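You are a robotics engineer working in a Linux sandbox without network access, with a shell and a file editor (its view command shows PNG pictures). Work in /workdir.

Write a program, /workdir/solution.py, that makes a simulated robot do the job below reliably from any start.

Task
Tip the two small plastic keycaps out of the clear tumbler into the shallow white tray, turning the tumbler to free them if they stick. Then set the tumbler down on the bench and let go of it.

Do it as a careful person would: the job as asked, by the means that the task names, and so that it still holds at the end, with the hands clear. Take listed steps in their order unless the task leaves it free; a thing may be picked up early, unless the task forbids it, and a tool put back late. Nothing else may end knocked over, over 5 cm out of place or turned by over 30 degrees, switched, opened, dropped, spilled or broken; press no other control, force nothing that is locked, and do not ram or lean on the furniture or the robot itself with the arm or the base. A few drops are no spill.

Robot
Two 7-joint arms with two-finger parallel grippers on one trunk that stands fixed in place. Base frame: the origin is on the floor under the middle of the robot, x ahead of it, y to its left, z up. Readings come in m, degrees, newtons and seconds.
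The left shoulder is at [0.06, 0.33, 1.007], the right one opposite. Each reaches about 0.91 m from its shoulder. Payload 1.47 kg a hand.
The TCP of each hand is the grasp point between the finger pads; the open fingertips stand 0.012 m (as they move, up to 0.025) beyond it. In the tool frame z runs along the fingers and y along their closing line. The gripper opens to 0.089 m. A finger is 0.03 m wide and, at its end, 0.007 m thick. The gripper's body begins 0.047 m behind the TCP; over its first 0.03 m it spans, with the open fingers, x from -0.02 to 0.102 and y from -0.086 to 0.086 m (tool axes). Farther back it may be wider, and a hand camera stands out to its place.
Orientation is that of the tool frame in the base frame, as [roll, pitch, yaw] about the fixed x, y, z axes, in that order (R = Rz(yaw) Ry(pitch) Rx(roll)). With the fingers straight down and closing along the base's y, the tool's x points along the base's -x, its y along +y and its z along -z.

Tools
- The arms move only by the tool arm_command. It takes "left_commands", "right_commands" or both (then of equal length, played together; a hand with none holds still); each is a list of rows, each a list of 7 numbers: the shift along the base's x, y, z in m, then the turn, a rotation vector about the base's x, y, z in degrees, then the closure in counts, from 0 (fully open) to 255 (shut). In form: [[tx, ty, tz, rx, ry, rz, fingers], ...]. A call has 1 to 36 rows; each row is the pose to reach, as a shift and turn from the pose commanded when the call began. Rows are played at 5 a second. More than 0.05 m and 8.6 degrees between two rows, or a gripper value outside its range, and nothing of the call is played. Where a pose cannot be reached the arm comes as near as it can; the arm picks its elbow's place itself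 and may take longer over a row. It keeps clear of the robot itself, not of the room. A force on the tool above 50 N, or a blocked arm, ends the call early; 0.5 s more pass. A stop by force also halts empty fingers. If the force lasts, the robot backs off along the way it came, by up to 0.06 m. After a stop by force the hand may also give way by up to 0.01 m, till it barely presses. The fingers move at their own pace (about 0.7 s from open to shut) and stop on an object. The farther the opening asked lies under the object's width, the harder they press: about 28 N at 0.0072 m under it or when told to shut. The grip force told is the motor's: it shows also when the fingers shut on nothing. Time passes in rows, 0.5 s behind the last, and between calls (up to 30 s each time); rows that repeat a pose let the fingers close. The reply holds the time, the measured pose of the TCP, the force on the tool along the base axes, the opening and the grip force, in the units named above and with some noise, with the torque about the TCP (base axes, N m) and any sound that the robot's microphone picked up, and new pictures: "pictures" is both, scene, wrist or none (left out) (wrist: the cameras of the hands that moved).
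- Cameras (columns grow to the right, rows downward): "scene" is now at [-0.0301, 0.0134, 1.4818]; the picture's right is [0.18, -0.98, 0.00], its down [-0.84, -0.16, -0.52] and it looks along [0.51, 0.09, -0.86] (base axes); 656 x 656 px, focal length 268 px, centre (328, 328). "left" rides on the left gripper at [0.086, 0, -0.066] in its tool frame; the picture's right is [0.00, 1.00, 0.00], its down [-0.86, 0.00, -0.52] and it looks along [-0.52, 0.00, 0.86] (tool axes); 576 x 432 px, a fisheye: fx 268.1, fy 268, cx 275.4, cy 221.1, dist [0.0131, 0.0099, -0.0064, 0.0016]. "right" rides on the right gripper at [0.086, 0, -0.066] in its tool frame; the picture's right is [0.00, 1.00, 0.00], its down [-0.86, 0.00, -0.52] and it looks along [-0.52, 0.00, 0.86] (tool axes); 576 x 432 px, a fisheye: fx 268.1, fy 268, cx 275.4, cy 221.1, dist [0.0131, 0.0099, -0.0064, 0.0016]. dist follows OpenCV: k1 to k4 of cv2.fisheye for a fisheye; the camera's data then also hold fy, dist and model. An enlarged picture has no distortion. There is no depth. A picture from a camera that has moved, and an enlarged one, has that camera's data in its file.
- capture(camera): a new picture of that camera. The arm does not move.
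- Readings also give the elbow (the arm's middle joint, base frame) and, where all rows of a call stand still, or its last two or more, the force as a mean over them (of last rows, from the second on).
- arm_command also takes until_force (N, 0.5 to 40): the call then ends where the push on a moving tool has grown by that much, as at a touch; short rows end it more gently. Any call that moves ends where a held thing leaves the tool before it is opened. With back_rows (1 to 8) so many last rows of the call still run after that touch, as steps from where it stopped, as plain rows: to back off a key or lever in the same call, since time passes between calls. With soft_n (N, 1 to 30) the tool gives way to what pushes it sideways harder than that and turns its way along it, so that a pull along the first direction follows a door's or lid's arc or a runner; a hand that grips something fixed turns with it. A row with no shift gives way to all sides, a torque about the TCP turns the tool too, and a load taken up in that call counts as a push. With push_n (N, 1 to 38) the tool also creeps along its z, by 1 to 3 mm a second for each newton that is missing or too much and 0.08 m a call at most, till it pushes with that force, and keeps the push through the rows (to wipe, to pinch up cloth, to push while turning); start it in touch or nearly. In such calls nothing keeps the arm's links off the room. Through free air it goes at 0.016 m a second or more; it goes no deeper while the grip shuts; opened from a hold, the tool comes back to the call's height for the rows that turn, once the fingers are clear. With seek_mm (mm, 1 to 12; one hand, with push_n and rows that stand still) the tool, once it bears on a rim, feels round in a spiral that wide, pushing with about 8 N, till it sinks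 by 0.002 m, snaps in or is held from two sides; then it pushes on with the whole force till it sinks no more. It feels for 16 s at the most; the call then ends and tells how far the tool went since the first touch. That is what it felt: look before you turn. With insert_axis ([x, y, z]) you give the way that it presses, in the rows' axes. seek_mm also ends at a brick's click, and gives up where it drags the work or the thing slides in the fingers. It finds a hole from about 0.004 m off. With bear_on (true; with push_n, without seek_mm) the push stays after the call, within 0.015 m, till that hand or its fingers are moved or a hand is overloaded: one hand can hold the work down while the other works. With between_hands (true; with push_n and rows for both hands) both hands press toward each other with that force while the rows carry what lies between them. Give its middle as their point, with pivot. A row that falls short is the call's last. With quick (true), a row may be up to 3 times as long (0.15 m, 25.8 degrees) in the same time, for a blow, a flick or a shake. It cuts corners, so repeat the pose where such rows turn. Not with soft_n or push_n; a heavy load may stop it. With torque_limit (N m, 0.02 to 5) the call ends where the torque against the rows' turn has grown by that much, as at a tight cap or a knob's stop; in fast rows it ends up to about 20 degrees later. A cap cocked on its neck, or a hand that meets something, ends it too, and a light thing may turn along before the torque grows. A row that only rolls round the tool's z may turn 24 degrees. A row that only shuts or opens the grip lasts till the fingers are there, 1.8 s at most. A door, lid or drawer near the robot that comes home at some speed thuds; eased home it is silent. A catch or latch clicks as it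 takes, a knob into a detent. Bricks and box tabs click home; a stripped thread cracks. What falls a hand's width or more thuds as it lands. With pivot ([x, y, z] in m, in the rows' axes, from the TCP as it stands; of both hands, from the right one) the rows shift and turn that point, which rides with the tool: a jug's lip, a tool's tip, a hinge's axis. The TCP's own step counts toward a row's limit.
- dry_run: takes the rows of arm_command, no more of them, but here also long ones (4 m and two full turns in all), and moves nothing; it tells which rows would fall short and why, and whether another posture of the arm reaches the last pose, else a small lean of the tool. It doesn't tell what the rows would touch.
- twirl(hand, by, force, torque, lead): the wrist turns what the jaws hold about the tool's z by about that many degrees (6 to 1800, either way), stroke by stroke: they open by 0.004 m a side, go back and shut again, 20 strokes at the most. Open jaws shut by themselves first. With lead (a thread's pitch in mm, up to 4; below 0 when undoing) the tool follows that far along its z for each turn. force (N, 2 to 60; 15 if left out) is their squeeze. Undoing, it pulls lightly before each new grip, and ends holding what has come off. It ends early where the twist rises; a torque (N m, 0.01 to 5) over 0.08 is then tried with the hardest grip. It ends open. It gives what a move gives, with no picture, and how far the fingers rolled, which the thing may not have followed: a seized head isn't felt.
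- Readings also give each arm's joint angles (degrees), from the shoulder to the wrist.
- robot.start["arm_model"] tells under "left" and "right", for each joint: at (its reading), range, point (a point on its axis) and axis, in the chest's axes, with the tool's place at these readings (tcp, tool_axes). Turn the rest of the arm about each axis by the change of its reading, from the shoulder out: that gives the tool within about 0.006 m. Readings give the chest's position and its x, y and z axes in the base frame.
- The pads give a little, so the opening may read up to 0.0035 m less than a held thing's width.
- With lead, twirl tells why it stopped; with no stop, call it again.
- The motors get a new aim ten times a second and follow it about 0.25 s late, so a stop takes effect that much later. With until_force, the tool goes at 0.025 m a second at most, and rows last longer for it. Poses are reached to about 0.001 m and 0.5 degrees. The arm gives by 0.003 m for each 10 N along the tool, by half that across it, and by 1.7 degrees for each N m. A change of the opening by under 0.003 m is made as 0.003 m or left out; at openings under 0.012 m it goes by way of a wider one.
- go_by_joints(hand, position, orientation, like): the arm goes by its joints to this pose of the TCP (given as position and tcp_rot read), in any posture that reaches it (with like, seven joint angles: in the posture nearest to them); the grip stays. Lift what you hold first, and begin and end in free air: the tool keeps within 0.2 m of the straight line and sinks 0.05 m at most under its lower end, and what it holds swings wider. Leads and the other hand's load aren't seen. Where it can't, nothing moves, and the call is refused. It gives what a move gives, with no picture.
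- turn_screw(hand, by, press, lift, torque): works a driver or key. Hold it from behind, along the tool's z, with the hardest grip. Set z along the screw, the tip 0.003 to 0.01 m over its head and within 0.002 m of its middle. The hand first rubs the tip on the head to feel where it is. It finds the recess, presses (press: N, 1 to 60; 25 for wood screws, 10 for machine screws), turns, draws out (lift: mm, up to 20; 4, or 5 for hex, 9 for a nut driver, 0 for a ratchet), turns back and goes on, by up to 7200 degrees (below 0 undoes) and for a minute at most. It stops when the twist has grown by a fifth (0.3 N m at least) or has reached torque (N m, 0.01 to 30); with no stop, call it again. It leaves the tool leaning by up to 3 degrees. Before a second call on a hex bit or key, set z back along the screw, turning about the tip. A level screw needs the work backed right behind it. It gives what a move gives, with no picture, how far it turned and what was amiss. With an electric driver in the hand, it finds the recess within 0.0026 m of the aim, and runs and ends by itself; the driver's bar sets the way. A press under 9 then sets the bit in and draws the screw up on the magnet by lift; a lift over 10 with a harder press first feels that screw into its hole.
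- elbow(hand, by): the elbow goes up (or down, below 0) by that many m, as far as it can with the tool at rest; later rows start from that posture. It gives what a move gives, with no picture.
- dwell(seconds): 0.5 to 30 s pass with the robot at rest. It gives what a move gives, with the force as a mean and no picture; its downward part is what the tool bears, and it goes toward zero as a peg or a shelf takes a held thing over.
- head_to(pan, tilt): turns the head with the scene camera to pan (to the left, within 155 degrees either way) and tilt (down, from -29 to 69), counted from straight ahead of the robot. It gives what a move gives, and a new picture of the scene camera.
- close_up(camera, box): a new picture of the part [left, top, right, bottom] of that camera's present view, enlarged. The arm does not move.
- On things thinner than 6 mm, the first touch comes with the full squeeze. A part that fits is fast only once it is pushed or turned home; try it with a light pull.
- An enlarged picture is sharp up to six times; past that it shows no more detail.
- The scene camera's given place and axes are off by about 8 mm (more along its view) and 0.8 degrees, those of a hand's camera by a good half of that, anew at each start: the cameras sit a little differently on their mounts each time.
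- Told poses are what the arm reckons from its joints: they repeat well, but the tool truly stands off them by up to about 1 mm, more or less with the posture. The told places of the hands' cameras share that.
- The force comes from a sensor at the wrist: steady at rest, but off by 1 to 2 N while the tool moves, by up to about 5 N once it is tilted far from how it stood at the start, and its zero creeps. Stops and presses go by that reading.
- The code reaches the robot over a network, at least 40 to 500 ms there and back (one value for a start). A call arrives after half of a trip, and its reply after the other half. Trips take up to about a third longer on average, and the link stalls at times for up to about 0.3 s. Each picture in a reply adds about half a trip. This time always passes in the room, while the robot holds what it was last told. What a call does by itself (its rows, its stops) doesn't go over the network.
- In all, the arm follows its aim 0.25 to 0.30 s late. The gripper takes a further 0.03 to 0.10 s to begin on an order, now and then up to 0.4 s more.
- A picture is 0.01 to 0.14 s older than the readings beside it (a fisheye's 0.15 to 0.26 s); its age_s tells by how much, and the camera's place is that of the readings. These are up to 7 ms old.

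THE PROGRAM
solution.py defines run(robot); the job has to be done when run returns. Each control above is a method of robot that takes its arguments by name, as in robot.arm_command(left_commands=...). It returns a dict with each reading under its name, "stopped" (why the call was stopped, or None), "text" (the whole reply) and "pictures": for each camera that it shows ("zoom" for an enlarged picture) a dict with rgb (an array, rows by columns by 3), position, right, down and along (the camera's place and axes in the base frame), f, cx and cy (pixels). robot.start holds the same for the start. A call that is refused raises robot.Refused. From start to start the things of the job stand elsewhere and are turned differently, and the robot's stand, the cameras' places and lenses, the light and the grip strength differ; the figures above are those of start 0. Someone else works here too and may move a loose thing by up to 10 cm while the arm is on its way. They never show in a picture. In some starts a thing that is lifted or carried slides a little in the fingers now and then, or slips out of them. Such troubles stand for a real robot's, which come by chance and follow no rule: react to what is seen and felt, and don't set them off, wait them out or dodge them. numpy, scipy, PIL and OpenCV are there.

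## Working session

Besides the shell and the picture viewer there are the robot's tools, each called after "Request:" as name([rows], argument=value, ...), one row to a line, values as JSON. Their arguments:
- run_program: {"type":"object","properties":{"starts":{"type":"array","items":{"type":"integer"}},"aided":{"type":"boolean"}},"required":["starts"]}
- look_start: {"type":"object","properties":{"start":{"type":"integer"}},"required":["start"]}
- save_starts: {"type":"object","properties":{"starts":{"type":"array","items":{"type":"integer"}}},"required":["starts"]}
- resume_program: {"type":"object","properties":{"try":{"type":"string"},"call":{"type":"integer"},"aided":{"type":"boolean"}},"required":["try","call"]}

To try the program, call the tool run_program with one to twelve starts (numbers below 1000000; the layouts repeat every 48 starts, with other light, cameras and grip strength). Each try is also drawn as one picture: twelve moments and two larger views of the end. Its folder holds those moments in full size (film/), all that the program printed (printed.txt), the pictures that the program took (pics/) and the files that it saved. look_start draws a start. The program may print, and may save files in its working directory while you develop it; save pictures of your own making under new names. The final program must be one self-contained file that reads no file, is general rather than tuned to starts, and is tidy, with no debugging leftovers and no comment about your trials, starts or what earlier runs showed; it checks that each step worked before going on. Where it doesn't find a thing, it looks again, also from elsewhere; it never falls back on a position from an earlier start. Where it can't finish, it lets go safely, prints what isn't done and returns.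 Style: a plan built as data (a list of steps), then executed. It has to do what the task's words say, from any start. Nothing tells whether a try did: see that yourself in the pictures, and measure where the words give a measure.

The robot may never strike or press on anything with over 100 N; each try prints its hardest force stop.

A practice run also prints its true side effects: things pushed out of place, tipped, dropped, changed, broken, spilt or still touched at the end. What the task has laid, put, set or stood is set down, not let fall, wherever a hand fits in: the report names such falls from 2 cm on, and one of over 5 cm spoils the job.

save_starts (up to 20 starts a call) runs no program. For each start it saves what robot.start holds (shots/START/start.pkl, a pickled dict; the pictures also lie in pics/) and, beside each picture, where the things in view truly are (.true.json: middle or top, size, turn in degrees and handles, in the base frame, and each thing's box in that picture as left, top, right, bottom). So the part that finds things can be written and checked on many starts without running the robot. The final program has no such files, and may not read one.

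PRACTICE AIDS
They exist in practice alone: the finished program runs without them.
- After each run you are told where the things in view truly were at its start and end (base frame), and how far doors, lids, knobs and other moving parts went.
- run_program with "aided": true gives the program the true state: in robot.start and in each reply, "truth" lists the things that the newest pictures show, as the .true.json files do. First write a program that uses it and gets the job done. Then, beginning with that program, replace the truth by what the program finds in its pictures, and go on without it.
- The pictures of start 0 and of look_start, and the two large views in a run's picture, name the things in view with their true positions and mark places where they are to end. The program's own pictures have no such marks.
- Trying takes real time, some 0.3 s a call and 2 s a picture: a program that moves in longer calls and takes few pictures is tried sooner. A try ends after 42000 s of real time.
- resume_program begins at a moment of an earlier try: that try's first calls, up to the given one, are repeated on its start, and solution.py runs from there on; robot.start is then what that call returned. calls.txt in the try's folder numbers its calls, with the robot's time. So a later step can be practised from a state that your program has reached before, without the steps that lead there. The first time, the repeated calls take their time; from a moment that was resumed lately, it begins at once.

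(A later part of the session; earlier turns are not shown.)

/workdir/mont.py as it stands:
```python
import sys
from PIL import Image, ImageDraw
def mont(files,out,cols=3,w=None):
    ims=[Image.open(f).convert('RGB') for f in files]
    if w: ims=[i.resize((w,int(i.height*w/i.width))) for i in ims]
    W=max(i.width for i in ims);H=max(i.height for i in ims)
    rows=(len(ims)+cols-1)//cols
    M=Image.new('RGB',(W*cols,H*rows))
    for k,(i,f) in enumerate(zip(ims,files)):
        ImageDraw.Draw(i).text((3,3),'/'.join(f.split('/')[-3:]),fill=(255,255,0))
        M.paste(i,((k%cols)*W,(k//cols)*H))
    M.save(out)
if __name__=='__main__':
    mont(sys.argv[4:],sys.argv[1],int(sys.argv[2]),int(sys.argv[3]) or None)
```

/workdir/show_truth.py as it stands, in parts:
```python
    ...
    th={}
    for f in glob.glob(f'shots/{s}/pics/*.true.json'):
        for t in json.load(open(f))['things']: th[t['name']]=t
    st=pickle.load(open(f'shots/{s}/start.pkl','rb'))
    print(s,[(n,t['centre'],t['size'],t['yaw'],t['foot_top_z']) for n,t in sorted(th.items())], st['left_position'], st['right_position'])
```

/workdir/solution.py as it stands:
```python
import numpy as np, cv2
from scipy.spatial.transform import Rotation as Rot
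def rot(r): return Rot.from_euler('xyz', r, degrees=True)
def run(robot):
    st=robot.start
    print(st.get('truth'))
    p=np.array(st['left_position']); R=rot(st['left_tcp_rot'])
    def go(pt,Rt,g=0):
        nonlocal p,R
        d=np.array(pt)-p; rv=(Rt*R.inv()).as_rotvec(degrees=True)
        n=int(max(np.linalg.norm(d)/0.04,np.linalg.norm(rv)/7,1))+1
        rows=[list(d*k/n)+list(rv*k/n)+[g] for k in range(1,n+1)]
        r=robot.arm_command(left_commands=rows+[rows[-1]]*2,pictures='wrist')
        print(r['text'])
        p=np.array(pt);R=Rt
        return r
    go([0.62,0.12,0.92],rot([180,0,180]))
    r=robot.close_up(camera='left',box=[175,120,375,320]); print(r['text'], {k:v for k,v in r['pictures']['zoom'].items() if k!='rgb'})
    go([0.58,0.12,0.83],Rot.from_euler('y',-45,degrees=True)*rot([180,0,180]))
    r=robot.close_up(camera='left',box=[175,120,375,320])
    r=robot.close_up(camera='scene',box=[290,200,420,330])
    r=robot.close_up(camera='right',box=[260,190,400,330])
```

View /workdir/view/a.png

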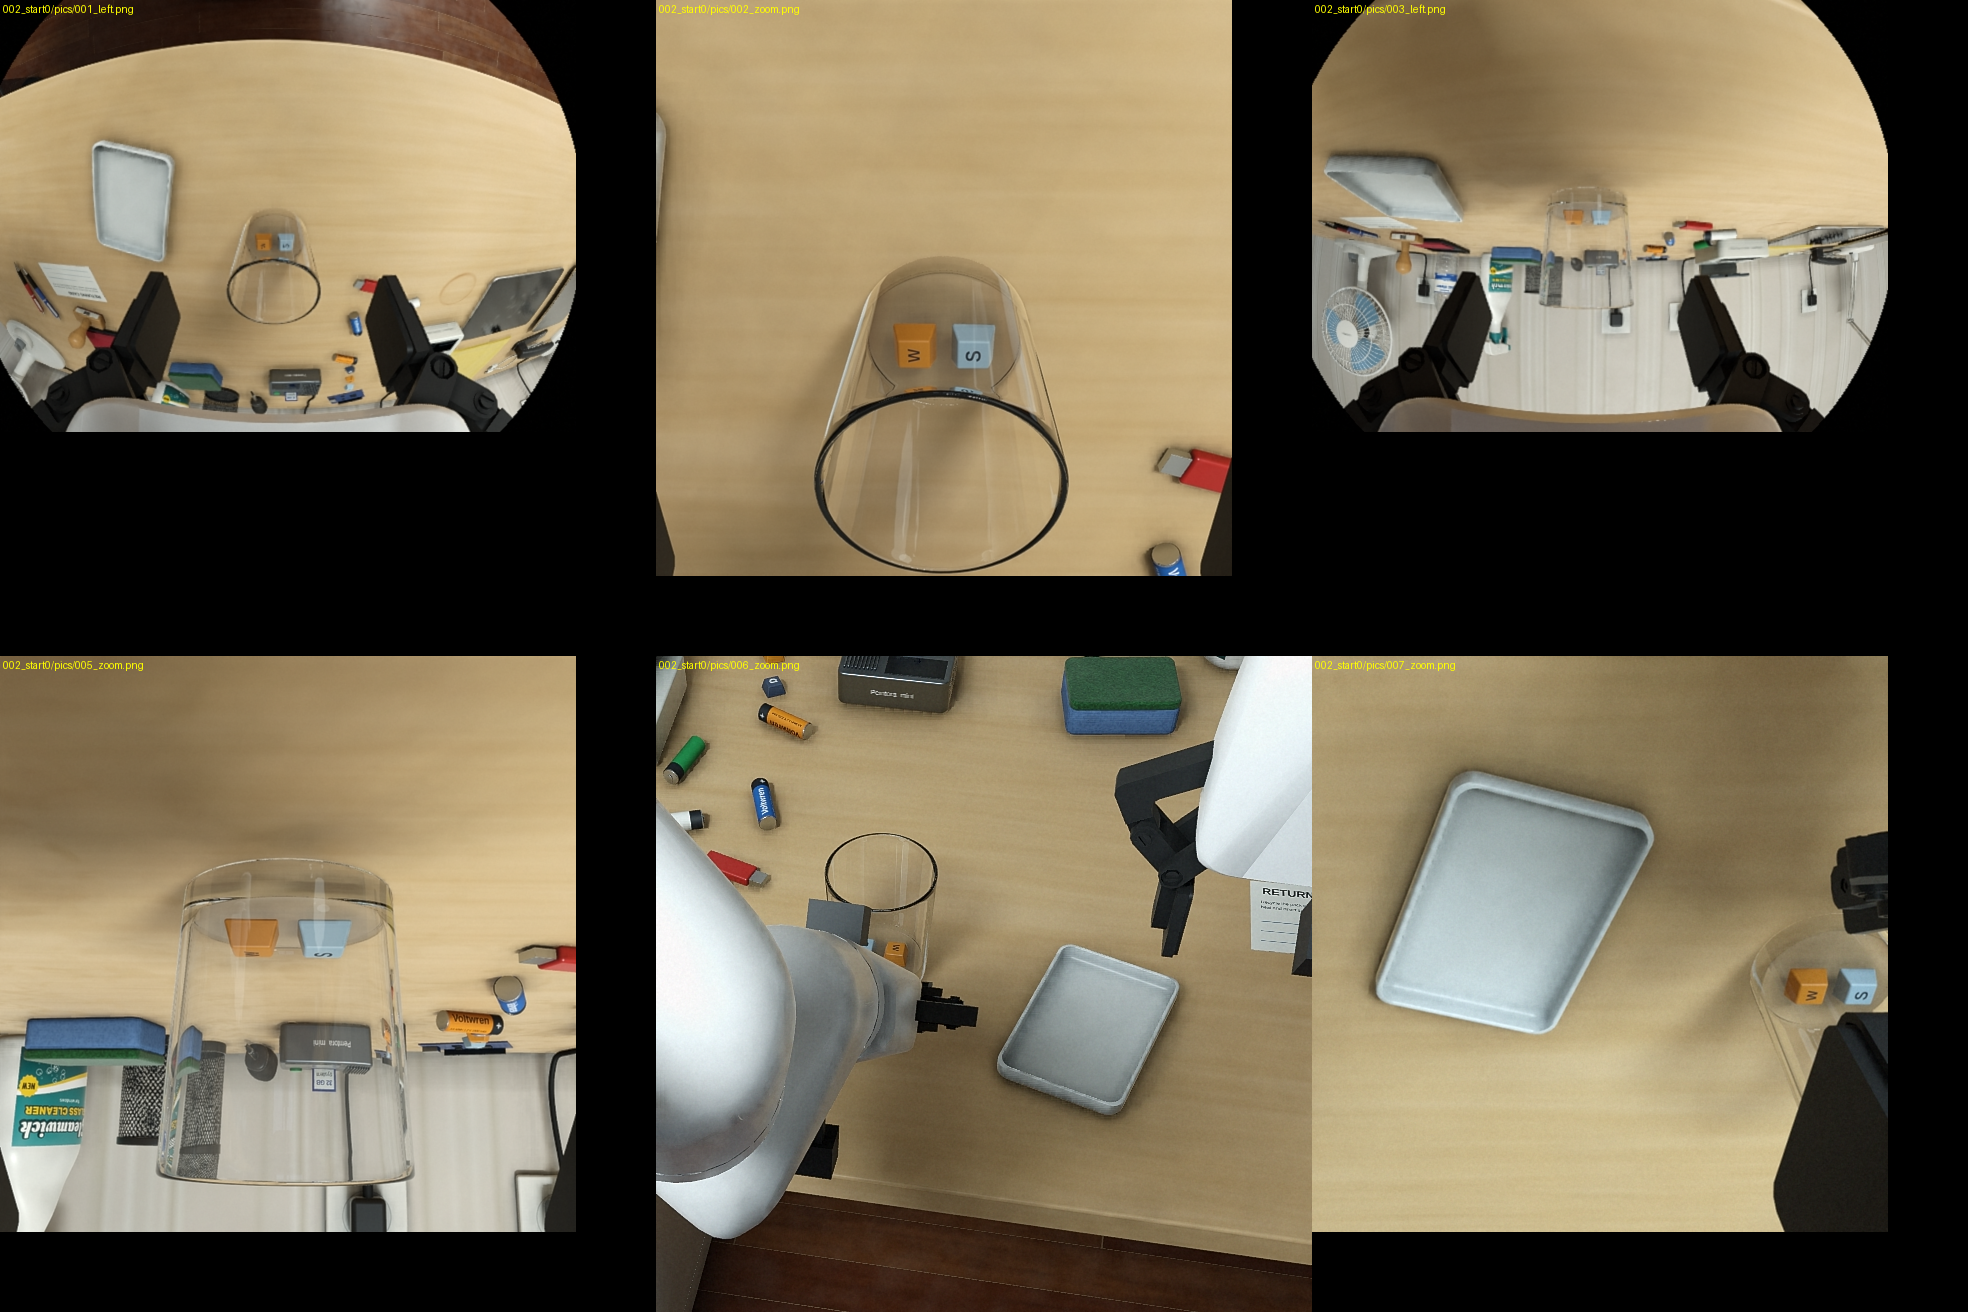

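```bash
cd /workdir; cat > kin.py <<'E'
import numpy as np
from scipy.spatial.transform import Rotation as Rot
def rotm(r): return Rot.from_euler('xyz', r, degrees=True).as_matrix()
def skew(a): return np.array([[0,-a[2],a[1]],[a[2],0,-a[0]],[-a[1],a[0],0]])
class Arm:
    def __init__(s,st,hand):
        m=st['arm_model'][hand]; A=np.array(st['chest axes']).T; c=np.array(st['chest position'])
        s.q0=np.radians(m['at']); s.lo,s.hi=np.radians(m['range']).T
        s.pt=np.array(m['point'])@A.T+c; ax=np.array(m['axis'])@A.T; s.ax=ax/np.linalg.norm(ax,axis=1)[:,None]
        s.tcp=A@np.array(m['tcp'])+c; s.R0=A@np.array(m['tool_axes']).T
        s.K=np.array([skew(a) for a in s.ax]); s.K2=s.K@s.K
    def fk(s,q):
        q=np.atleast_2d(q); d=q-s.q0; n=len(q)
        R=np.tile(np.eye(3),(n,1,1)); t=np.zeros((n,3)); P=np.zeros((n,7,3)); W=np.zeros((n,7,3))
        for j in range(7):
            P[:,j]=R@s.pt[j]+t; W[:,j]=R@s.ax[j]
            E=np.eye(3)+np.sin(d[:,j])[:,None,None]*s.K[j]+(1-np.cos(d[:,j]))[:,None,None]*s.K2[j]
            R=R@E; t=P[:,j]-R@s.pt[j]
        return R@s.tcp+t,R@s.R0,P,W
    def ik(s,q,p,R,iters=30,margin=0.0):
        q=np.atleast_2d(q).copy()
        for _ in range(iters):
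            pp,RR,P,W=s.fk(q)
            e=np.concatenate([p-pp,0.3*Rot.from_matrix(R@RR.transpose(0,2,1)).as_rotvec()],1)
            J=np.concatenate([np.cross(W,pp[:,None]-P),0.3*W],2).transpose(0,2,1)
            dq=(J.transpose(0,2,1)@np.linalg.solve(J@J.transpose(0,2,1)+1e-4*np.eye(6),e[...,None]))[...,0]
            dq/=np.maximum(1,np.abs(dq).max(1)/0.4)[:,None]
            q=np.clip(q+dq,s.lo+margin,s.hi-margin)
        return q,np.linalg.norm(e,axis=1)
E
cat > t1.py <<'E'
from kin import *
import pickle
np.set_printoptions(precision=3,suppress=True,linewidth=150)
st=pickle.load(open('shots/0/start.pkl','rb'))
a=Arm(st,'left')
for q in ([51.3, 32.9, -40.1, 87.7, 22.2, 67.6, -173.0],[78.2, 33.7, -50.5, 138.7, 8.1, -18.2, -147.2]):
    p,R,P,W=a.fk(np.radians(q)); print(p,Rot.from_matrix(R).as_euler('xyz',degrees=True),P[0,3],P[0,4])
q=a.q0; p=a.tcp; R=Rot.from_matrix(a.R0)
for pt,Rt in (([0.62,0.12,0.92],Rot.from_matrix(rotm([180,0,180]))),([0.58,0.12,0.83],Rot.from_euler('y',-45,degrees=True)*Rot.from_matrix(rotm([180,0,180])))):
    rv=(Rt*R.inv()).as_rotvec()
    for k in np.linspace(0,1,30):
        q,e=a.ik(q,p+(np.array(pt)-p)*k,(Rot.from_rotvec(rv*k)*R).as_matrix(),3)
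    print(np.degrees(q),e); p=np.array(pt);R=Rt
E
python3 t1.py; python3 - <<'E'
import json
from PIL import Image
W=Image.new('RGB',(200*10,200*2))
for s in range(20):
    best=None
    for c in ('left','right','scene'):
        for t in json.load(open(f'/workdir/shots/{s}/pics/000_{c}.true.json'))['things']:
            if t['name']=='tumbler':
                b=t['box']; ar=(b[2]-b[0])*(b[3]-b[1])
                if best is None or ar>best[0]: best=(ar,c,b)
    _,c,b=best; cx,cy=(b[0]+b[2])//2,(b[1]+b[3])//2
    W.paste(Image.open(f'/workdir/shots/{s}/pics/000_{c}.png').crop((cx-40,cy-40,cx+40,cy+40)).resize((200,200),Image.BICUBIC),((s%10)*200,(s//10)*200))
W.save('/workdir/view/a.png')
E
```

```text
[[0.62  0.119 0.92 ]] [[179.962  -0.016 179.783]] [0.207 0.201 1.231] [0.545 0.129 1.167]
[[0.58  0.12  0.831]] [[179.857  44.898 179.82 ]] [0.139 0.152 1.232] [0.361 0.162 0.96 ]
[[  51.21    32.803  -40.034   87.806   22.154   67.526 -172.837]] [0.]
[[  75.464   32.458  -45.163  138.049   19.541  -18.76  -158.068]] [0.]
```

View /workdir/view/a.png

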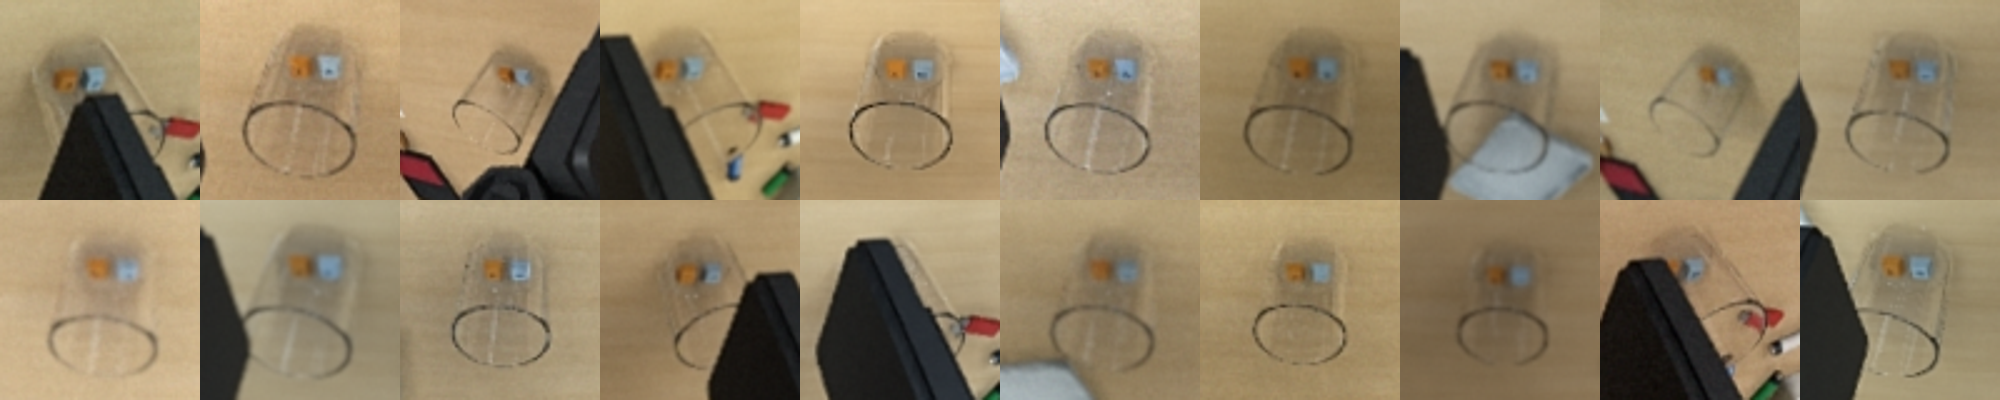

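```bash
cd /workdir; cat > plan0.py <<'E'
from kin import *
import pickle,json,glob,sys,time
np.set_printoptions(precision=3,suppress=True,linewidth=170)
H,RR=0.092,0.039
def Rz(a): return Rot.from_euler('z',a,degrees=True).as_matrix()
def Ry(a): return Rot.from_euler('y',a,degrees=True).as_matrix()
def grip(al,g,back=0.004):
    a=np.radians(al)
    return np.array([-back,0,g]),np.array([[np.sin(a),0,np.cos(a)],[0,-1,0],[np.cos(a),0,-np.sin(a)]]).T
HAND=np.array([[sx*.012,sy*.042,.015,.004] for sx in(-1,1) for sy in(-1,1)]+[[sx*.008,sy*.072,z,.012] for sx in(-1,1) for sy in(-1,1) for z in(-.05,-.07)]
 +[[0,sy*.02,-.11,.04] for sy in(-1,1)]+[[0,0,-.16,.043],[0,0,-.21,.045],[0,0,-.25,.047]]+[[.088,sy*.008,z,.014] for sy in(-1,1) for z in(-.06,-.08)])
def low(arm,q):
    p,R,P,W=arm.fk(q)
    h=(p[:,None,2]+np.einsum('nj,kj->nk',R[:,2],HAND[:,:3])-HAND[:,3]).min(1)
    w=P[:,4,2]-0.05-0.04*np.abs(W[:,5,2])
    return h,np.minimum(w,P[:,3,2]-0.08),P
def truth(s):
    th={}
    for f in glob.glob(f'shots/{s}/pics/*.true.json'):
        for t in json.load(open(f))['things']: th[t['name']]=t
    return th
def pourpose(aim,psi,th,phi,gp,gR):
    RT=Rz(psi)@Ry(th)@Rz(phi)
    lip=Rz(-phi)@np.array([RR,0,0])+[0,0,H]
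    return aim+np.einsum('nij,nj->ni',RT,gp-lip),RT@gR
def plan(st,hand,cup,tray,al=18,g=0.04,TH=125,lipz=0.025):
    arm=Arm(st,hand); gp,gR=grip(al,g); sh=arm.pt[0]
    b0=np.degrees(np.arctan2(*(cup-sh)[1::-1])); b1=np.degrees(np.arctan2(*(tray-sh)[1::-1]))
    rng=np.random.default_rng(0)
    gam=np.repeat(b0+np.arange(-45,46,15),60)
    q=rng.uniform(arm.lo,arm.hi,(len(gam),7)); q[:,:4]=arm.q0[:4]+rng.normal(0,.4,(len(gam),4))
    RT=Rz(gam); q,e=arm.ik(q,cup+RT@gp,RT@gR,40,0.2)
    h,w,P=low(arm,q); ok=(e<1e-3)&(w>0.77)&(P[:,3,2]>1.0)
    q,gam=q[ok],gam[ok]
    if not len(q): return []
    _,i=np.unique(np.c_[gam,np.round(q[:,[2,4,6]]/0.7)],axis=0,return_index=True); q,gam=q[i],gam[i]
    opts=[(ph,b1+dy-np.degrees(np.arctan2(np.sin(np.radians(ph)),np.cos(np.radians(ph))*np.cos(np.radians(TH))))*1) for ph in(-70,-55,-40,-20,20,40,55,70) for dy in(-40,-20,0,20,40)]
    phi=np.tile([o[0] for o in opts],len(q)); psi=np.tile([o[1] for o in opts],len(q))
    q=np.repeat(q,len(opts),0); gam=np.repeat(gam,len(opts)); q0=q.copy()
    p0=cup+Rz(gam)@gp+[0,0,.03]; R0=Rz(gam)@gR
    aim=np.array([tray[0],tray[1],0.74+lipz])
    p1,R1=pourpose(aim+[0,0,.04],psi,70,phi,gp,gR)
    rv=Rot.from_matrix(R1@R0.transpose(0,2,1)).as_rotvec()
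    path=[(p0+(p1-p0)*k,Rot.from_rotvec(rv*k).as_matrix()@R0) for k in np.linspace(0,1,10)]
    path+=[pourpose(aim+[0,0,max(0,(95-t)/25*.04)],psi,t,phi,gp,gR) for t in np.linspace(70,TH,7)]
    worst=np.zeros(len(q)); lim=np.full(len(q),9.); wl=lim.copy(); ext=lim.copy()
    for p,R in path:
        q,e=arm.ik(q,p,R,4); worst=np.maximum(worst,e)
        lim=np.minimum(lim,np.minimum(q-arm.lo,arm.hi-q).min(1)); h,w,P=low(arm,q); wl=np.minimum(wl,w-0.74); ext=np.minimum(ext,0.649-np.linalg.norm(P[:,4]-P[:,0],axis=1))
    sc=np.minimum.reduce([lim/0.4,wl/0.06,ext/0.03,(h-0.74)/0.022]); sc[worst>1e-3]=-1
    o=np.argsort(-sc)
    return [(round(sc[i],2),round(gam[i]),round(psi[i]),phi[i],np.degrees(q0[i]).round(),np.degrees(q[i]).round(),np.array([lim[i],wl[i],ext[i],h[i]-.74]),int((sc>0.7).sum())) for i in o[:1]]
if __name__=='__main__':
  for s in range(20):
    st=pickle.load(open(f'shots/{s}/start.pkl','rb')); th=truth(s)
    cup=np.array(th['tumbler']['centre']); cup[2]=0.74; tray=np.array(th['weighing tray']['centre'])
    for hand in('left','right'):
        t=time.time(); r=plan(st,hand,cup,tray)
        print(s,hand[0],*(r[0] if r else ['none']))
E
time python3 plan0.py
```

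```text
0 l 1.73 27 76 -20 [ 79.  76. -64. 101. -53.  14. 137.] [-9. 54. 45. 93. 44. 23. 54.] [0.708 0.12  0.068 0.038] 68
0 r 1.73 80 133 -20 [   0.   75.   44.   68.   59.   31. -125.] [ 80.  57. -58. 105. -29.  15. -61.] [0.816 0.104 0.055 0.038] 107
1 l 1.73 23 68 -20 [ 79.  75. -61.  97. -54.  16. 136.] [-6. 53. 49. 99. 43. 20. 53.] [0.729 0.118 0.091 0.038] 100
1 r 1.73 77 131 -20 [   2.   65.   29.   76.   81.   39. -135.] [ 98.  59. -70. 129. -11.   5. -70.] [0.728 0.118 0.074 0.038] 93
2 l 0.79 17 -123 70 [ -15.   61.   45.  102. -145.   70.  132.] [  39.   72.   19.   58. -133.   57.    2.] [0.45  0.081 0.031 0.017] 19
2 r 0.97 51 -62 55 [  55.   81.  -43.   54.  152.   34. -116.] [ 12.  43. -22. 105. 107.  78.  -7.] [0.421 0.091 0.029 0.025] 21
3 l 1.0 -67 48 -55 [  55.   77.  -62.   99.  147.   95. -122.] [ 48.  68. -19.  60. 122.  48.  13.] [0.492 0.1   0.03  0.025] 22
3 r 1.73 -13 -100 20 [ 71.  71. -44.  77. -65.  30. 132.] [-54.  51.  62. 117.  44.  12.  48.] [0.756 0.113 0.077 0.038] 72
4 l 1.5 31 65 -20 [ 80.  80. -67. 106. -43.  10. 132.] [ 8. 56. 39. 85. 46. 27. 55.] [0.739 0.113 0.045 0.038] 33
4 r 1.5 8 -90 20 [ 62.  72. -34.  64. -93.  22. 141.] [-58.  57.  70. 130.  23.   5.  61.] [0.601 0.126 0.046 0.038] 88
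5 l 1.73 27 77 -20 [ 81.  79. -67. 103. -43.  11. 131.] [-6. 53. 40. 91. 50. 26. 51.] [0.743 0.111 0.066 0.038] 69
5 r 1.73 -10 -81 20 [ 64.  71. -33.  66. -71.  37. 129.] [-28.  62.  59. 102.  17.  14.  70.] [0.845 0.109 0.052 0.038] 119
6 l 1.12 -63 52 -55 [  40.   61.  -46.  102.  130.   85. -135.] [ 26.  63.  13.  67. 105.  36.   2.] [0.601 0.118 0.041 0.025] 13
6 r 1.73 -10 -95 20 [ 65.  72. -34.  67. -70.  36. 128.] [-46.  58.  61. 110.  26.  12.  62.] [0.793 0.108 0.052 0.038] 121
7 l 1.05 -67 72 -55 [  47.   66.  -51.   98.  135.   87. -130.] [ 18.  66.  -7.  61. 114.  44.   9.] [0.537 0.11  0.032 0.025] 15
7 r 0.31 -13 -66 55 [ 81.  84. -64.  81. -29.  17. 114.] [ 1. 96. 76. 42. -2. 17. 50.] [0.384 0.062 0.009 0.025] 0
8 l 1.42 31 -130 40 [  -4.   56.   40.  104. -126.   82.  139.] [ 47.  55.  15.  78. -95.  62. -20.] [0.611 0.123 0.072 0.031] 79
8 r 1.68 8 -94 20 [ 74.  84. -62.  66. -61.   7. 134.] [-53.  37.  61. 128.  72.  19.  25.] [0.672 0.116 0.051 0.038] 76
9 l 1.73 24 70 -20 [ 62.  68. -44.  82. -69.  30. 136.] [-10.  62.  55.  93.  22.  19.  68.] [0.721 0.119 0.063 0.038] 61
9 r 1.58 0 -85 20 [ 71.  86. -68.  72. -57.   2. 136.] [-38.  51.  61. 116.  46.  13.  46.] [0.631 0.118 0.064 0.038] 104
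10 l 1.42 28 53 -40 [ 59.  66. -44.  86. -73.  30. 140.] [-23.  86.  72.  85. -15.  24.  67.] [0.567 0.093 0.093 0.031] 160
10 r 1.44 48 131 -20 [  37.   66.   -9.   64.  144.   29. -144.] [  85.   78.  -69.   99.   34.   18. -106.] [0.576 0.113 0.046 0.038] 50
11 l -1.0 -66 34 -70 [ 164.  -65. -142.   82.   76.   34. -138.] [ 175.  -98. -120.   18.   31.   55.   23.] [ 0.    -0.008  0.001  0.021] 0
11 r 0.98 60 -76 55 [  54.   76.  -50.   76.  148.   63. -118.] [ 15.  67.  -8.  60. 115.  44.  10.] [0.448 0.094 0.03  0.025] 21
12 l -1.0 -63 36 -70 [ 133.  -84. -111.  104.   30.    8. -121.] [ 175.  -97. -121.   19.   30.   55.   23.] [ 0.    -0.012  0.001  0.025] 0
12 r 0.85 -10 -73 55 [ 79.  87. -64.  71. -24.  21. 109.] [-17.  98.  79.  59. -17.   9.  59.] [0.358 0.051 0.033 0.025] 27
13 l 1.12 -63 64 -55 [  51.   75.  -61.  104.  145.   96. -125.] [ 32.  64. -18.  66. 122.  49.  10.] [0.474 0.104 0.039 0.025] 19
13 r 1.42 -10 -63 40 [ 68.  74. -40.  67. -64.  33. 127.] [-24.  85.  69.  69.  -6.  30.  62.] [0.575 0.098 0.052 0.031] 98
14 l 1.12 -67 51 -55 [  44.   64.  -47.   97.  132.   85. -132.] [ 32.  62.   5.  67. 109.  39.   3.] [0.603 0.114 0.041 0.025] 16
14 r 1.73 77 119 -20 [   4.   64.   26.   76.   83.   41. -136.] [ 77.  64. -65. 114.   1.   9. -82.] [0.723 0.119 0.074 0.038] 86
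15 l -1.0 -71 35 -70 [ 152.  -76. -120.   92.   51.   18. -132.] [ 175. -100. -107.   10.   11.   55.   27.] [0.    0.013 0.001 0.025] 0
15 r 0.1 74 97 -70 [   6.   58.   14.   83.   95.   48. -141.] [  36.  111. -113.   34.   31.   24.  -38.] [0.126 0.021 0.003 0.017] 0
16 l 1.58 27 87 -20 [ 77.  72. -60. 100. -61.  18. 141.] [-15.  60.  63. 116.  19. -15.  81.] [0.634 0.126 0.082 0.038] 84
16 r 1.73 80 133 -20 [   4.   72.   36.   67.   68.   35. -128.] [101.  56. -71. 131. -27.   5. -57.] [0.841 0.108 0.053 0.038] 90
17 l 1.31 -44 46 -40 [  49.   58.  -50.  114.  147.   76. -134.] [ 19.  39.   8. 103.  89.  53.   8.] [0.525 0.117 0.152 0.031] 65
17 r 1.62 68 134 -20 [   4.   81.   57.   65.   68.    9. -137.] [ 98.  54. -69. 127. -37.   7. -51.] [0.705 0.12  0.049 0.038] 98
18 l 1.73 31 69 -20 [ 80.  81. -68. 106. -39.   9. 129.] [ -3.  48.  43. 100.  57.  24.  44.] [0.712 0.108 0.102 0.038] 94
18 r 1.56 8 -83 20 [  56.   69.  -21.   64. -103.   29.  140.] [-50.  61.  69. 128.   3.   5.  77.] [0.632 0.124 0.047 0.038] 88
19 l 1.42 24 54 -40 [ 66.  72. -51.  83. -60.  25. 133.] [-12.  84.  67.  67.  -2.  31.  59.] [0.594 0.101 0.046 0.031] 71
19 r 1.51 0 -87 20 [  41.   63.   -7.   71. -115.   37.  141.] [-32.  75.  65.  89. -17.  20.  94.] [0.64  0.121 0.045 0.038] 95
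real	0m16.532s
user	0m16.636s
sys	0m0.060s
```

```bash
cd /workdir; cat > exp_base.py <<'E'
H,RR=0.092,0.039
np.set_printoptions(precision=4,suppress=True,linewidth=170)
def Rz(a): return Rot.from_euler('z',a,degrees=True).as_matrix()
def Ry(a): return Rot.from_euler('y',a,degrees=True).as_matrix()
def grip(al,g,back=0.004):
    a=np.radians(al)
    return np.array([-back,0,g]),np.array([[np.sin(a),0,np.cos(a)],[0,-1,0],[np.cos(a),0,-np.sin(a)]]).T
def pourpose(aim,psi,th,phi,gp,gR):
    RT=Rz(psi)@Ry(th)@Rz(phi)
    lip=Rz(-phi)@np.array([RR,0,0])+[0,0,H]
    return aim+RT@(gp-lip),RT@gR
class Hand:
    def __init__(s,robot,n):
        s.r=robot;s.n=n;s.read(robot.start);s.g=0
    def read(s,r): s.p=np.array(r[s.n+'_position']); s.R=rotm(r[s.n+'_tcp_rot'])
    def show(s,r,tag=''):
        n=s.n; print(tag,r['time_s'],r[n+'_position'],r[n+'_joint angles'],'F',r[n+'_contact_force'],r[n+'_ft_torque'],r[n+'_gripper_width'],r[n+'_finger_force'],r['stopped'],[l for l in r['text'].split('\n') if 'sound' in l or 'hear' in l],[(t['name'],t['centre'],t['tilt']) for t in r.get('truth',[]) if 'key' in t['name'] or 'tumb' in t['name']])
    def go(s,p,R,g=None,v=0.03,w=6,hold=0,tag='',**kw):
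        if g is not None: s.g=g
        d=np.array(p)-s.p; rv=Rot.from_matrix(R@s.R.T).as_rotvec(degrees=True)
        n=int(max(np.linalg.norm(d)/v,np.linalg.norm(rv)/w))+1
        rows=[list(d*k/n)+list(rv*k/n)+[s.g] for k in range(1,n+1)]
        r=s.r.arm_command(**{s.n+'_commands':rows+[rows[-1]]*hold},**kw)
        s.p=np.array(p);s.R=R
        if r['stopped']: s.read(r)
        s.show(r,tag); return r
    def joints(s,p,R,like=None):
        r=s.r.go_by_joints(hand=s.n,position=list(p),orientation=list(Rot.from_matrix(R).as_euler('xyz',degrees=True)),**({'like':list(like)} if like is not None else {}))
        s.read(r); s.show(r,'joints'); return r
E
cat > exp1.py <<'E'
def run(robot):
    th={t['name']:t for t in robot.start['truth']}
    cup=np.array(th['tumbler']['centre']);cup[2]=.74; tray=np.array(th['weighing tray']['centre'])
    L=Hand(robot,'left');Rr=Hand(robot,'right')
    Rr.go([0.55,-0.33,0.93],Rz(70)@Ry(-20)@rotm([180,0,180]))
    gp,gR=grip(18,0.04); gam=27
    R=Rz(gam)@gR; p=cup+Rz(gam)@gp; fw=Rz(gam)@[1,0,0]
    a=Arm(robot.start,'left'); q=np.radians([79,76,-64,101,-53,14,137])
    for k in np.linspace(0,1,10): q,e=a.ik(q,p+k*(-0.08*fw+[0,0,.18]),R,5)
    print(np.degrees(q))
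    print(robot.dry_run(left_commands=[[0.6,0,0,0,0,0,0]]))
    print(L.joints(p-0.08*fw+[0,0,.18],R,np.degrees(q[0]))['text'])
    robot.capture(camera='left')
    L.go(p-0.08*fw+[0,0,.02],R,pictures='wrist')
    L.go(p,R,v=0.015,pictures='wrist')
    robot.capture(camera='right');robot.close_up(camera='scene',box=[220,170,420,370])
    print(L.go(p,R,g=255,hold=4,pictures='wrist')['text'])
    L.go(p+[0,0,.03],R,hold=3,v=.01,pictures='wrist')
    aim=np.array([tray[0],tray[1],0.74+0.022]); psi,phi=76,-20
    L.go(*pourpose(aim+[0,0,.04],psi,70,phi,gp,gR),pictures='wrist')
    for t in (90,100,105,110,115,120,125,130,135):
        L.go(*pourpose(aim,psi,t,phi,gp,gR),w=2,v=.008,hold=3,pictures='wrist',tag=t)
        if t in(110,125): robot.capture(camera='right');robot.close_up(camera='scene',box=[280,170,480,370])
    L.go(*pourpose(aim+[0,0,.04],psi,70,phi,gp,gR),pictures='wrist')
    L.go(p+[0,0,.03],R)
    print(L.go(p-[0,0,.005],R,until_force=4,v=.004,pictures='wrist')['text'])
    L.go(L.p,L.R,g=0,hold=3)
    L.go(p-0.08*fw+[0,0,.02],R,pictures='both')
E
cat kin.py exp_base.py exp1.py > solution.py
```

```text
(no output)
```

Request:
run_program(starts=[0], aided=true)

```text
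start 0: the program ran to its end; ended at 58 s after 29 calls; force stops 0; side effects: none; picture: runs/003_start0/film.png
truly, at the start (base frame, m): tumbler middle [0.7, 0.12, 0.786], turned 180.0 degrees; weighing tray middle [0.658, -0.042, 0.747], turned 164.0 degrees
truly, at the end (base frame, m): tumbler middle [0.701, 0.121, 0.786], turned -180.0 degrees; weighing tray middle [0.658, -0.042, 0.747], turned 164.0 degrees; spare keycap middle [0.667, -0.028, 0.751], turned 90.0 degrees; spare keycap middle [0.708, 0.021, 0.747], turned -113.0 degrees; usb stick middle [0.78, 0.25, 0.744], turned -108.0 degrees; blue rechargeable battery middle [0.859, 0.243, 0.747], turned 110.0 degrees; white rechargeable battery middle [0.824, 0.311, 0.747], turned -160.0 degrees; returns card middle [0.805, -0.22, 0.74], turned -88.0 degrees; green rechargeable battery middle [0.901, 0.321, 0.747], turned -105.0 degrees; orange rechargeable battery middle [0.966, 0.247, 0.747], turned -25.0 degrees; rubber stamp middle [0.885, -0.215, 0.779], turned -102.0 degrees; pen middle [0.85, -0.33, 0.745], turned -172.0 degrees; pen middle [0.845, -0.365, 0.745], turned 176.0 degrees; single board computer middle [1.04, 0.16, 0.756], turned -90.0 degrees; sponge middle [1.035, -0.035, 0.756]; small computer's power button middle [1.056, 0.126, 0.772], slid to -0.0 (shut 0.0, open 0.002)
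truly, parts that move: small computer's power button slides from 0 (shut) to 2 (open) mm: -0 at the start, -0 to -0 on the way, -0 at the end; ink pad lid turns from 0 (shut) to 178 (open) degrees: 178 at the start, 178 to 178 on the way, 178 at the end
46.7, 48.6, -11.9, 75.9, 0.1, 39.4, 109.4] F [0.4, 0.2, -2.7] [0.02, 0.02, -0.01] 0.0741 27.3 None [] [('tumbler', [0.646, -0.096, 0.824], 70), ('spare keycap', [0.667, -0.028, 0.751], 105), ('spare keycap', [0.708, 0.021, 0.747], 105)]
 52.0 [0.6969, 0.1188, 0.8106] [79.1, 69.9, -63.5, 102.6, -56.9, 15.7, 135.7] F [0.1, 0.3, -3.5] [0.04, -0.13, -0.01] 0.0741 27.6 None [] [('tumbler', [0.701, 0.12, 0.816], 0), ('spare keycap', [0.667, -0.028, 0.751], 105), ('spare keycap', [0.708, 0.021, 0.747], 105), ('spare keycap', [1.015, 0.268, 0.745], 0)]
 54.7 [0.6972, 0.1192, 0.7809] [78.2, 74.1, -62.4, 100.6, -55.9, 15.6, 138.4] F [0.0, -0.3, -0.6] [0.05, -0.17, -0.01] 0.0741 27.9 stopped in row 9 (left hand): the force on the tool changed by as much as was asked; the commanded pose now lies on the row's line, as far along as the tool got [] [('tumbler', [0.701, 0.121, 0.786], 0), ('spare keycap', [0.667, -0.028, 0.751], 105), ('spare keycap', [1.015, 0.268, 0.745], 0)]
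time_s: 54.7
left_position: [0.6972, 0.1192, 0.7809]
left_tcp_rot: [180.0, -72.1, 27.1]
left_contact_force: [0.0, -0.3, -0.6]
left_ft_torque: [0.05, -0.17, -0.01]
left_gripper_width: 0.0741
left_finger_force: 27.9
left_joint angles: [78.2, 74.1, -62.4, 100.6, -55.9, 15.6, 138.4]
left_elbow: [0.1651, 0.0571, 1.064]
right_position: [0.5244, -0.273, 0.9606]
right_tcp_rot: [177.7, 15.1, -128.3]
right_contact_force: [0.0, 0.0, 0.1]
right_ft_torque: [0.0, 0.01, 0.0]
right_gripper_width: 0.0887
right_finger_force: 0.0
right_joint angles: [123.7, -110.7, -48.9, 119.8, -88.5, 120.0, -175.5]
right_elbow: [0.2519, -0.5461, 0.9362]
left joints allow a turn about the tool's z of: [320.0, -120.0]
chest position: [-0.0, 0.0003, 1.0069]
chest axes: [[1.0, 0.0, 0.0], [0.0, 1.0, 0.0], [0.0, 0.0, 1.0]]
head pan, tilt: [10.6, 59.0]
stopped in row 9 (left hand): the force on the tool changed by as much as was asked; the commanded pose now lies on the row's line, as far along as the tool got
 56.6 [0.6972, 0.1192, 0.7809] [78.2, 74.2, -62.4, 100.6, -55.9, 15.6, 138.4] F [-0.3, 0.2, -0.5] [0.02, -0.1, -0.04] 0.0883 0.1 None [] [('tumbler', [0.701, 0.121, 0.786], 0), ('spare keycap', [0.667, -0.028, 0.751], 105), ('spare keycap', [1.015, 0.268, 0.745], 0)]
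 58.1 [0.6243, 0.0812, 0.7996] [91.0, 66.6, -62.0, 111.3, -54.6, 21.1, 137.2] F [-0.1, 0.0, -0.2] [0.0, -0.05, -0.02] 0.0883 0.0 None [] [('tumbler', [0.701, 0.121, 0.786], 0), ('spare keycap', [0.667, -0.028, 0.751], 105), ('spare keycap', [0.708, 0.021, 0.747], 105)]
```

```bash
cd /workdir; grep -v '^left_\|^right_\|^chest\|^head' runs/003_start0/printed.txt | sed "s/('spare keycap', \[1.0[^)]*)//g; s/('spare keycap', \[0.9[^)]*)//g; s/spare keycap/k/g" | cut -c1-330 | head -26; ls runs/003_start0/pics/*.png | tr '\n' ' ' | sed 's#runs/003_start0/pics/##g'
```

```text
 3.6 [0.5246, -0.2732, 0.9604] [123.8, -110.8, -48.8, 119.7, -88.7, 120.1, -175.5] F [0.0, 0.0, -0.4] [0.02, 0.0, 0.0] 0.0887 0.0 None [] [('tumbler', [0.7, 0.12, 0.786], 0)]
[[ 99.3399  47.0022 -73.6293 115.8471 -54.7572  26.7805 118.8768]]
{'stopped': None, 'text': 'left hand would fall short: row 1 (row 1: the arm is stretched; short by 0.319 m and 0.0 degrees; no clear posture reaches the last pose from here)', 'left hand would fall short': 'row 1 (row 1: the arm is stretched; short by 0.319 m and 0.0 degrees; no clear posture reaches the last pose from here)', 
joints 10.0 [0.625, 0.0813, 0.9595] [99.5, 47.5, -73.9, 115.9, -54.2, 26.5, 118.8] F [-0.4, 0.4, -0.5] [0.01, -0.12, -0.06] 0.0887 0.1 None [] [('tumbler', [0.7, 0.12, 0.786], 0)]
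time_s: 10.0
 12.3 [0.6256, 0.0823, 0.8007] [92.2, 68.9, -63.7, 111.7, -51.1, 19.6, 135.6] F [-0.3, -0.1, -0.7] [0.04, -0.13, 0.01] 0.0887 0.1 None [] [('tumbler', [0.7, 0.12, 0.786], 0), ]
 14.4 [0.6973, 0.1179, 0.781] [79.4, 76.3, -64.2, 101.2, -51.1, 13.8, 135.6] F [-1.3, -0.8, 0.1] [0.06, -0.15, 0.0] 0.0887 0.0 None [] [('tumbler', [0.701, 0.12, 0.786], 0), ('k', [0.701, 0.108, 0.757], 0), ('k', [0.701, 0.132, 0.757], 0), ]
 17.1 [0.6967, 0.1189, 0.7806] [79.5, 76.2, -64.2, 101.3, -51.2, 13.8, 135.6] F [-0.5, 0.0, -0.5] [0.05, -0.09, 0.02] 0.0741 27.7 None [] [('tumbler', [0.701, 0.12, 0.786], 0), ('k', [0.701, 0.108, 0.757], 0), ('k', [0.701, 0.132, 0.757], 0), ]
time_s: 17.1
left joints allow a turn about the tool's z of: [320.0, -120.0]
 19.4 [0.6963, 0.1187, 0.8105] [80.5, 72.2, -65.5, 103.4, -51.8, 13.8, 132.7] F [-0.3, 0.1, -3.2] [0.01, -0.1, -0.02] 0.0741 28.1 None [] [('tumbler', [0.7, 0.12, 0.816], 0), ('k', [0.7, 0.108, 0.786], 0), ('k', [0.7, 0.132, 0.786], 0), ]
 23.0 [0.6417, -0.1021, 0.8242] [48.1, 48.8, -13.7, 76.2, 1.8, 39.0, 108.8] F [-0.2, 0.5, -2.8] [-0.02, -0.05, -0.03] 0.0741 28.0 None [] [('tumbler', [0.645, -0.097, 0.823], 70), ('k', [0.652, -0.121, 0.796], 70), ('k', [0.628, -0.114, 0.796], 72)]
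90 26.5 [0.6441, -0.0917, 0.8056] [31.1, 45.8, 4.5, 86.9, 18.1, 24.0, 91.4] F [-0.1, 0.0, -2.4] [0.07, -0.01, 0.02] 0.0741 28.1 None [] [('tumbler', [0.647, -0.087, 0.802], 90), ('k', [0.653, -0.115, 0.781], 112), ('k', [0.635, -0.107, 0.778], 117)]
100 29.2 [0.6463, -0.0839, 0.8138] [19.5, 45.5, 16.6, 89.6, 27.0, 21.7, 79.9] F [-0.1, 0.2, -2.6] [0.04, 0.0, 0.01] 0.0741 27.4 None [] [('tumbler', [0.649, -0.08, 0.81], 100), ('k', [0.649, -0.092, 0.786], 126), ('k', [0.705, 0.02, 0.749], 126)]
105 31.3 [0.6478, -0.0794, 0.8175] [12.1, 46.4, 24.5, 91.0, 29.8, 20.1, 74.7] F [-0.2, 0.3, -2.6] [0.04, -0.03, 0.03] 0.0741 27.7 None [] [('tumbler', [0.65, -0.076, 0.813], 105), ('k', [0.657, -0.061, 0.777], 160), ('k', [0.708, 0.021, 0.747], 105)]
110 33.4 [0.6488, -0.0744, 0.8208] [6.1, 47.8, 30.6, 91.7, 33.9, 20.1, 69.0] F [0.0, 0.2, -2.5] [0.06, 0.0, 0.01] 0.0741 28.1 None [] [('tumbler', [0.651, -0.072, 0.816], 110), ('k', [0.667, -0.028, 0.751], 105), ('k', [0.708, 0.021, 0.747], 105)]
115 36.2 [0.65, -0.0692, 0.8238] [0.8, 49.6, 35.9, 92.3, 37.4, 20.4, 63.9] F [-0.1, 0.2, -2.8] [0.04, -0.01, 0.03] 0.0741 27.6 None [] [('tumbler', [0.652, -0.067, 0.819], 115), ('k', [0.667, -0.028, 0.751], 105), ('k', [0.708, 0.021, 0.747], 105)]
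120 38.3 [0.6513, -0.0639, 0.8255] [-4.3, 52.0, 40.8, 92.5, 40.5, 21.3, 59.0] F [0.0, 0.2, -2.5] [0.07, 0.0, 0.02] 0.0741 27.0 None [] [('tumbler', [0.653, -0.062, 0.82], 120), ('k', [0.667, -0.028, 0.751], 105), ('k', [0.708, 0.021, 0.747], 105)]
125 40.4 [0.6528, -0.0584, 0.8279] [-9.0, 54.8, 45.3, 92.6, 43.4, 22.5, 54.3] F [0.0, 0.2, -2.6] [0.08, 0.01, 0.03] 0.0741 27.4 None [] [('tumbler', [0.655, -0.057, 0.822], 125), ('k', [0.667, -0.028, 0.751], 105), ('k', [0.708, 0.021, 0.747], 105)]
130 43.2 [0.6538, -0.0531, 0.8286] [-13.2, 58.1, 49.1, 92.5, 45.9, 24.1, 50.1] F [-0.2, 0.4, -2.7] [0.06, -0.02, 0.06] 0.0741 27.6 None [] [('tumbler', [0.656, -0.052, 0.823], 130), ('k', [0.667, -0.028, 0.751], 105), ('k', [0.708, 0.021, 0.747], 105)]
135 45.3 [0.6557, -0.0474, 0.8291] [-16.6, 61.4, 52.0, 92.0, 47.7, 26.1, 46.2] F [-0.3, 0.4, -2.6] [0.07, -0.01, 0.07] 0.0741 28.2 None [] [('tumbler', [0.658, -0.047, 0.823], 135), ('k', [0.667, -0.028, 0.751], 105), ('k', [0.708, 0.021, 0.747], 105)]
 48.4 [0.6426, -0.1017, 0.825] [46.7, 48.6, -11.9, 75.9, 0.1, 39.4, 109.4] F [0.4, 0.2, -2.7] [0.02, 0.02, -0.01] 0.0741 27.3 None [] [('tumbler', [0.646, -0.096, 0.824], 70), ('k', [0.667, -0.028, 0.751], 105), ('k', [0.708, 0.021, 0.747], 105)]
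 52.0 [0.6969, 0.1188, 0.8106] [79.1, 69.9, -63.5, 102.6, -56.9, 15.7, 135.7] F [0.1, 0.3, -3.5] [0.04, -0.13, -0.01] 0.0741 27.6 None [] [('tumbler', [0.701, 0.12, 0.816], 0), ('k', [0.667, -0.028, 0.751], 105), ('k', [0.708, 0.021, 0.747], 105), ]
 54.7 [0.6972, 0.1192, 0.7809] [78.2, 74.1, -62.4, 100.6, -55.9, 15.6, 138.4] F [0.0, -0.3, -0.6] [0.05, -0.17, -0.01] 0.0741 27.9 stopped in row 9 (left hand): the force on the tool changed by as much as was asked; the commanded pose now lies on the row's line, as far along as the tool got [] [('tumbler', [0.701, 0.121, 0.786],
time_s: 54.7
left joints allow a turn about the tool's z of: [320.0, -120.0]
000_left.png 000_right.png 000_scene.png 005_left.png 006_left.png 007_left.png 008_right.png 009_zoom.png 011_left.png 012_left.png 013_left.png 015_left.png 016_left.png 018_left.png 019_left.png 020_right.png 021_zoom.png 022_left.png 024_left.png 025_left.png 026_right.png 027_zoom.png 028_left.png 030_left.png 031_left.png 034_left.png 037_left.png 037_scene.png 
```

```bash
cd /workdir; P=runs/003_start0/pics; python3 mont.py view/a.png 4 500 $P/{005_left,006_left,007_left,011_left,009_zoom,013_left,015_left,016_left,018_left,019_left,021_zoom,020_right}.png
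```

```text
(no output)
```

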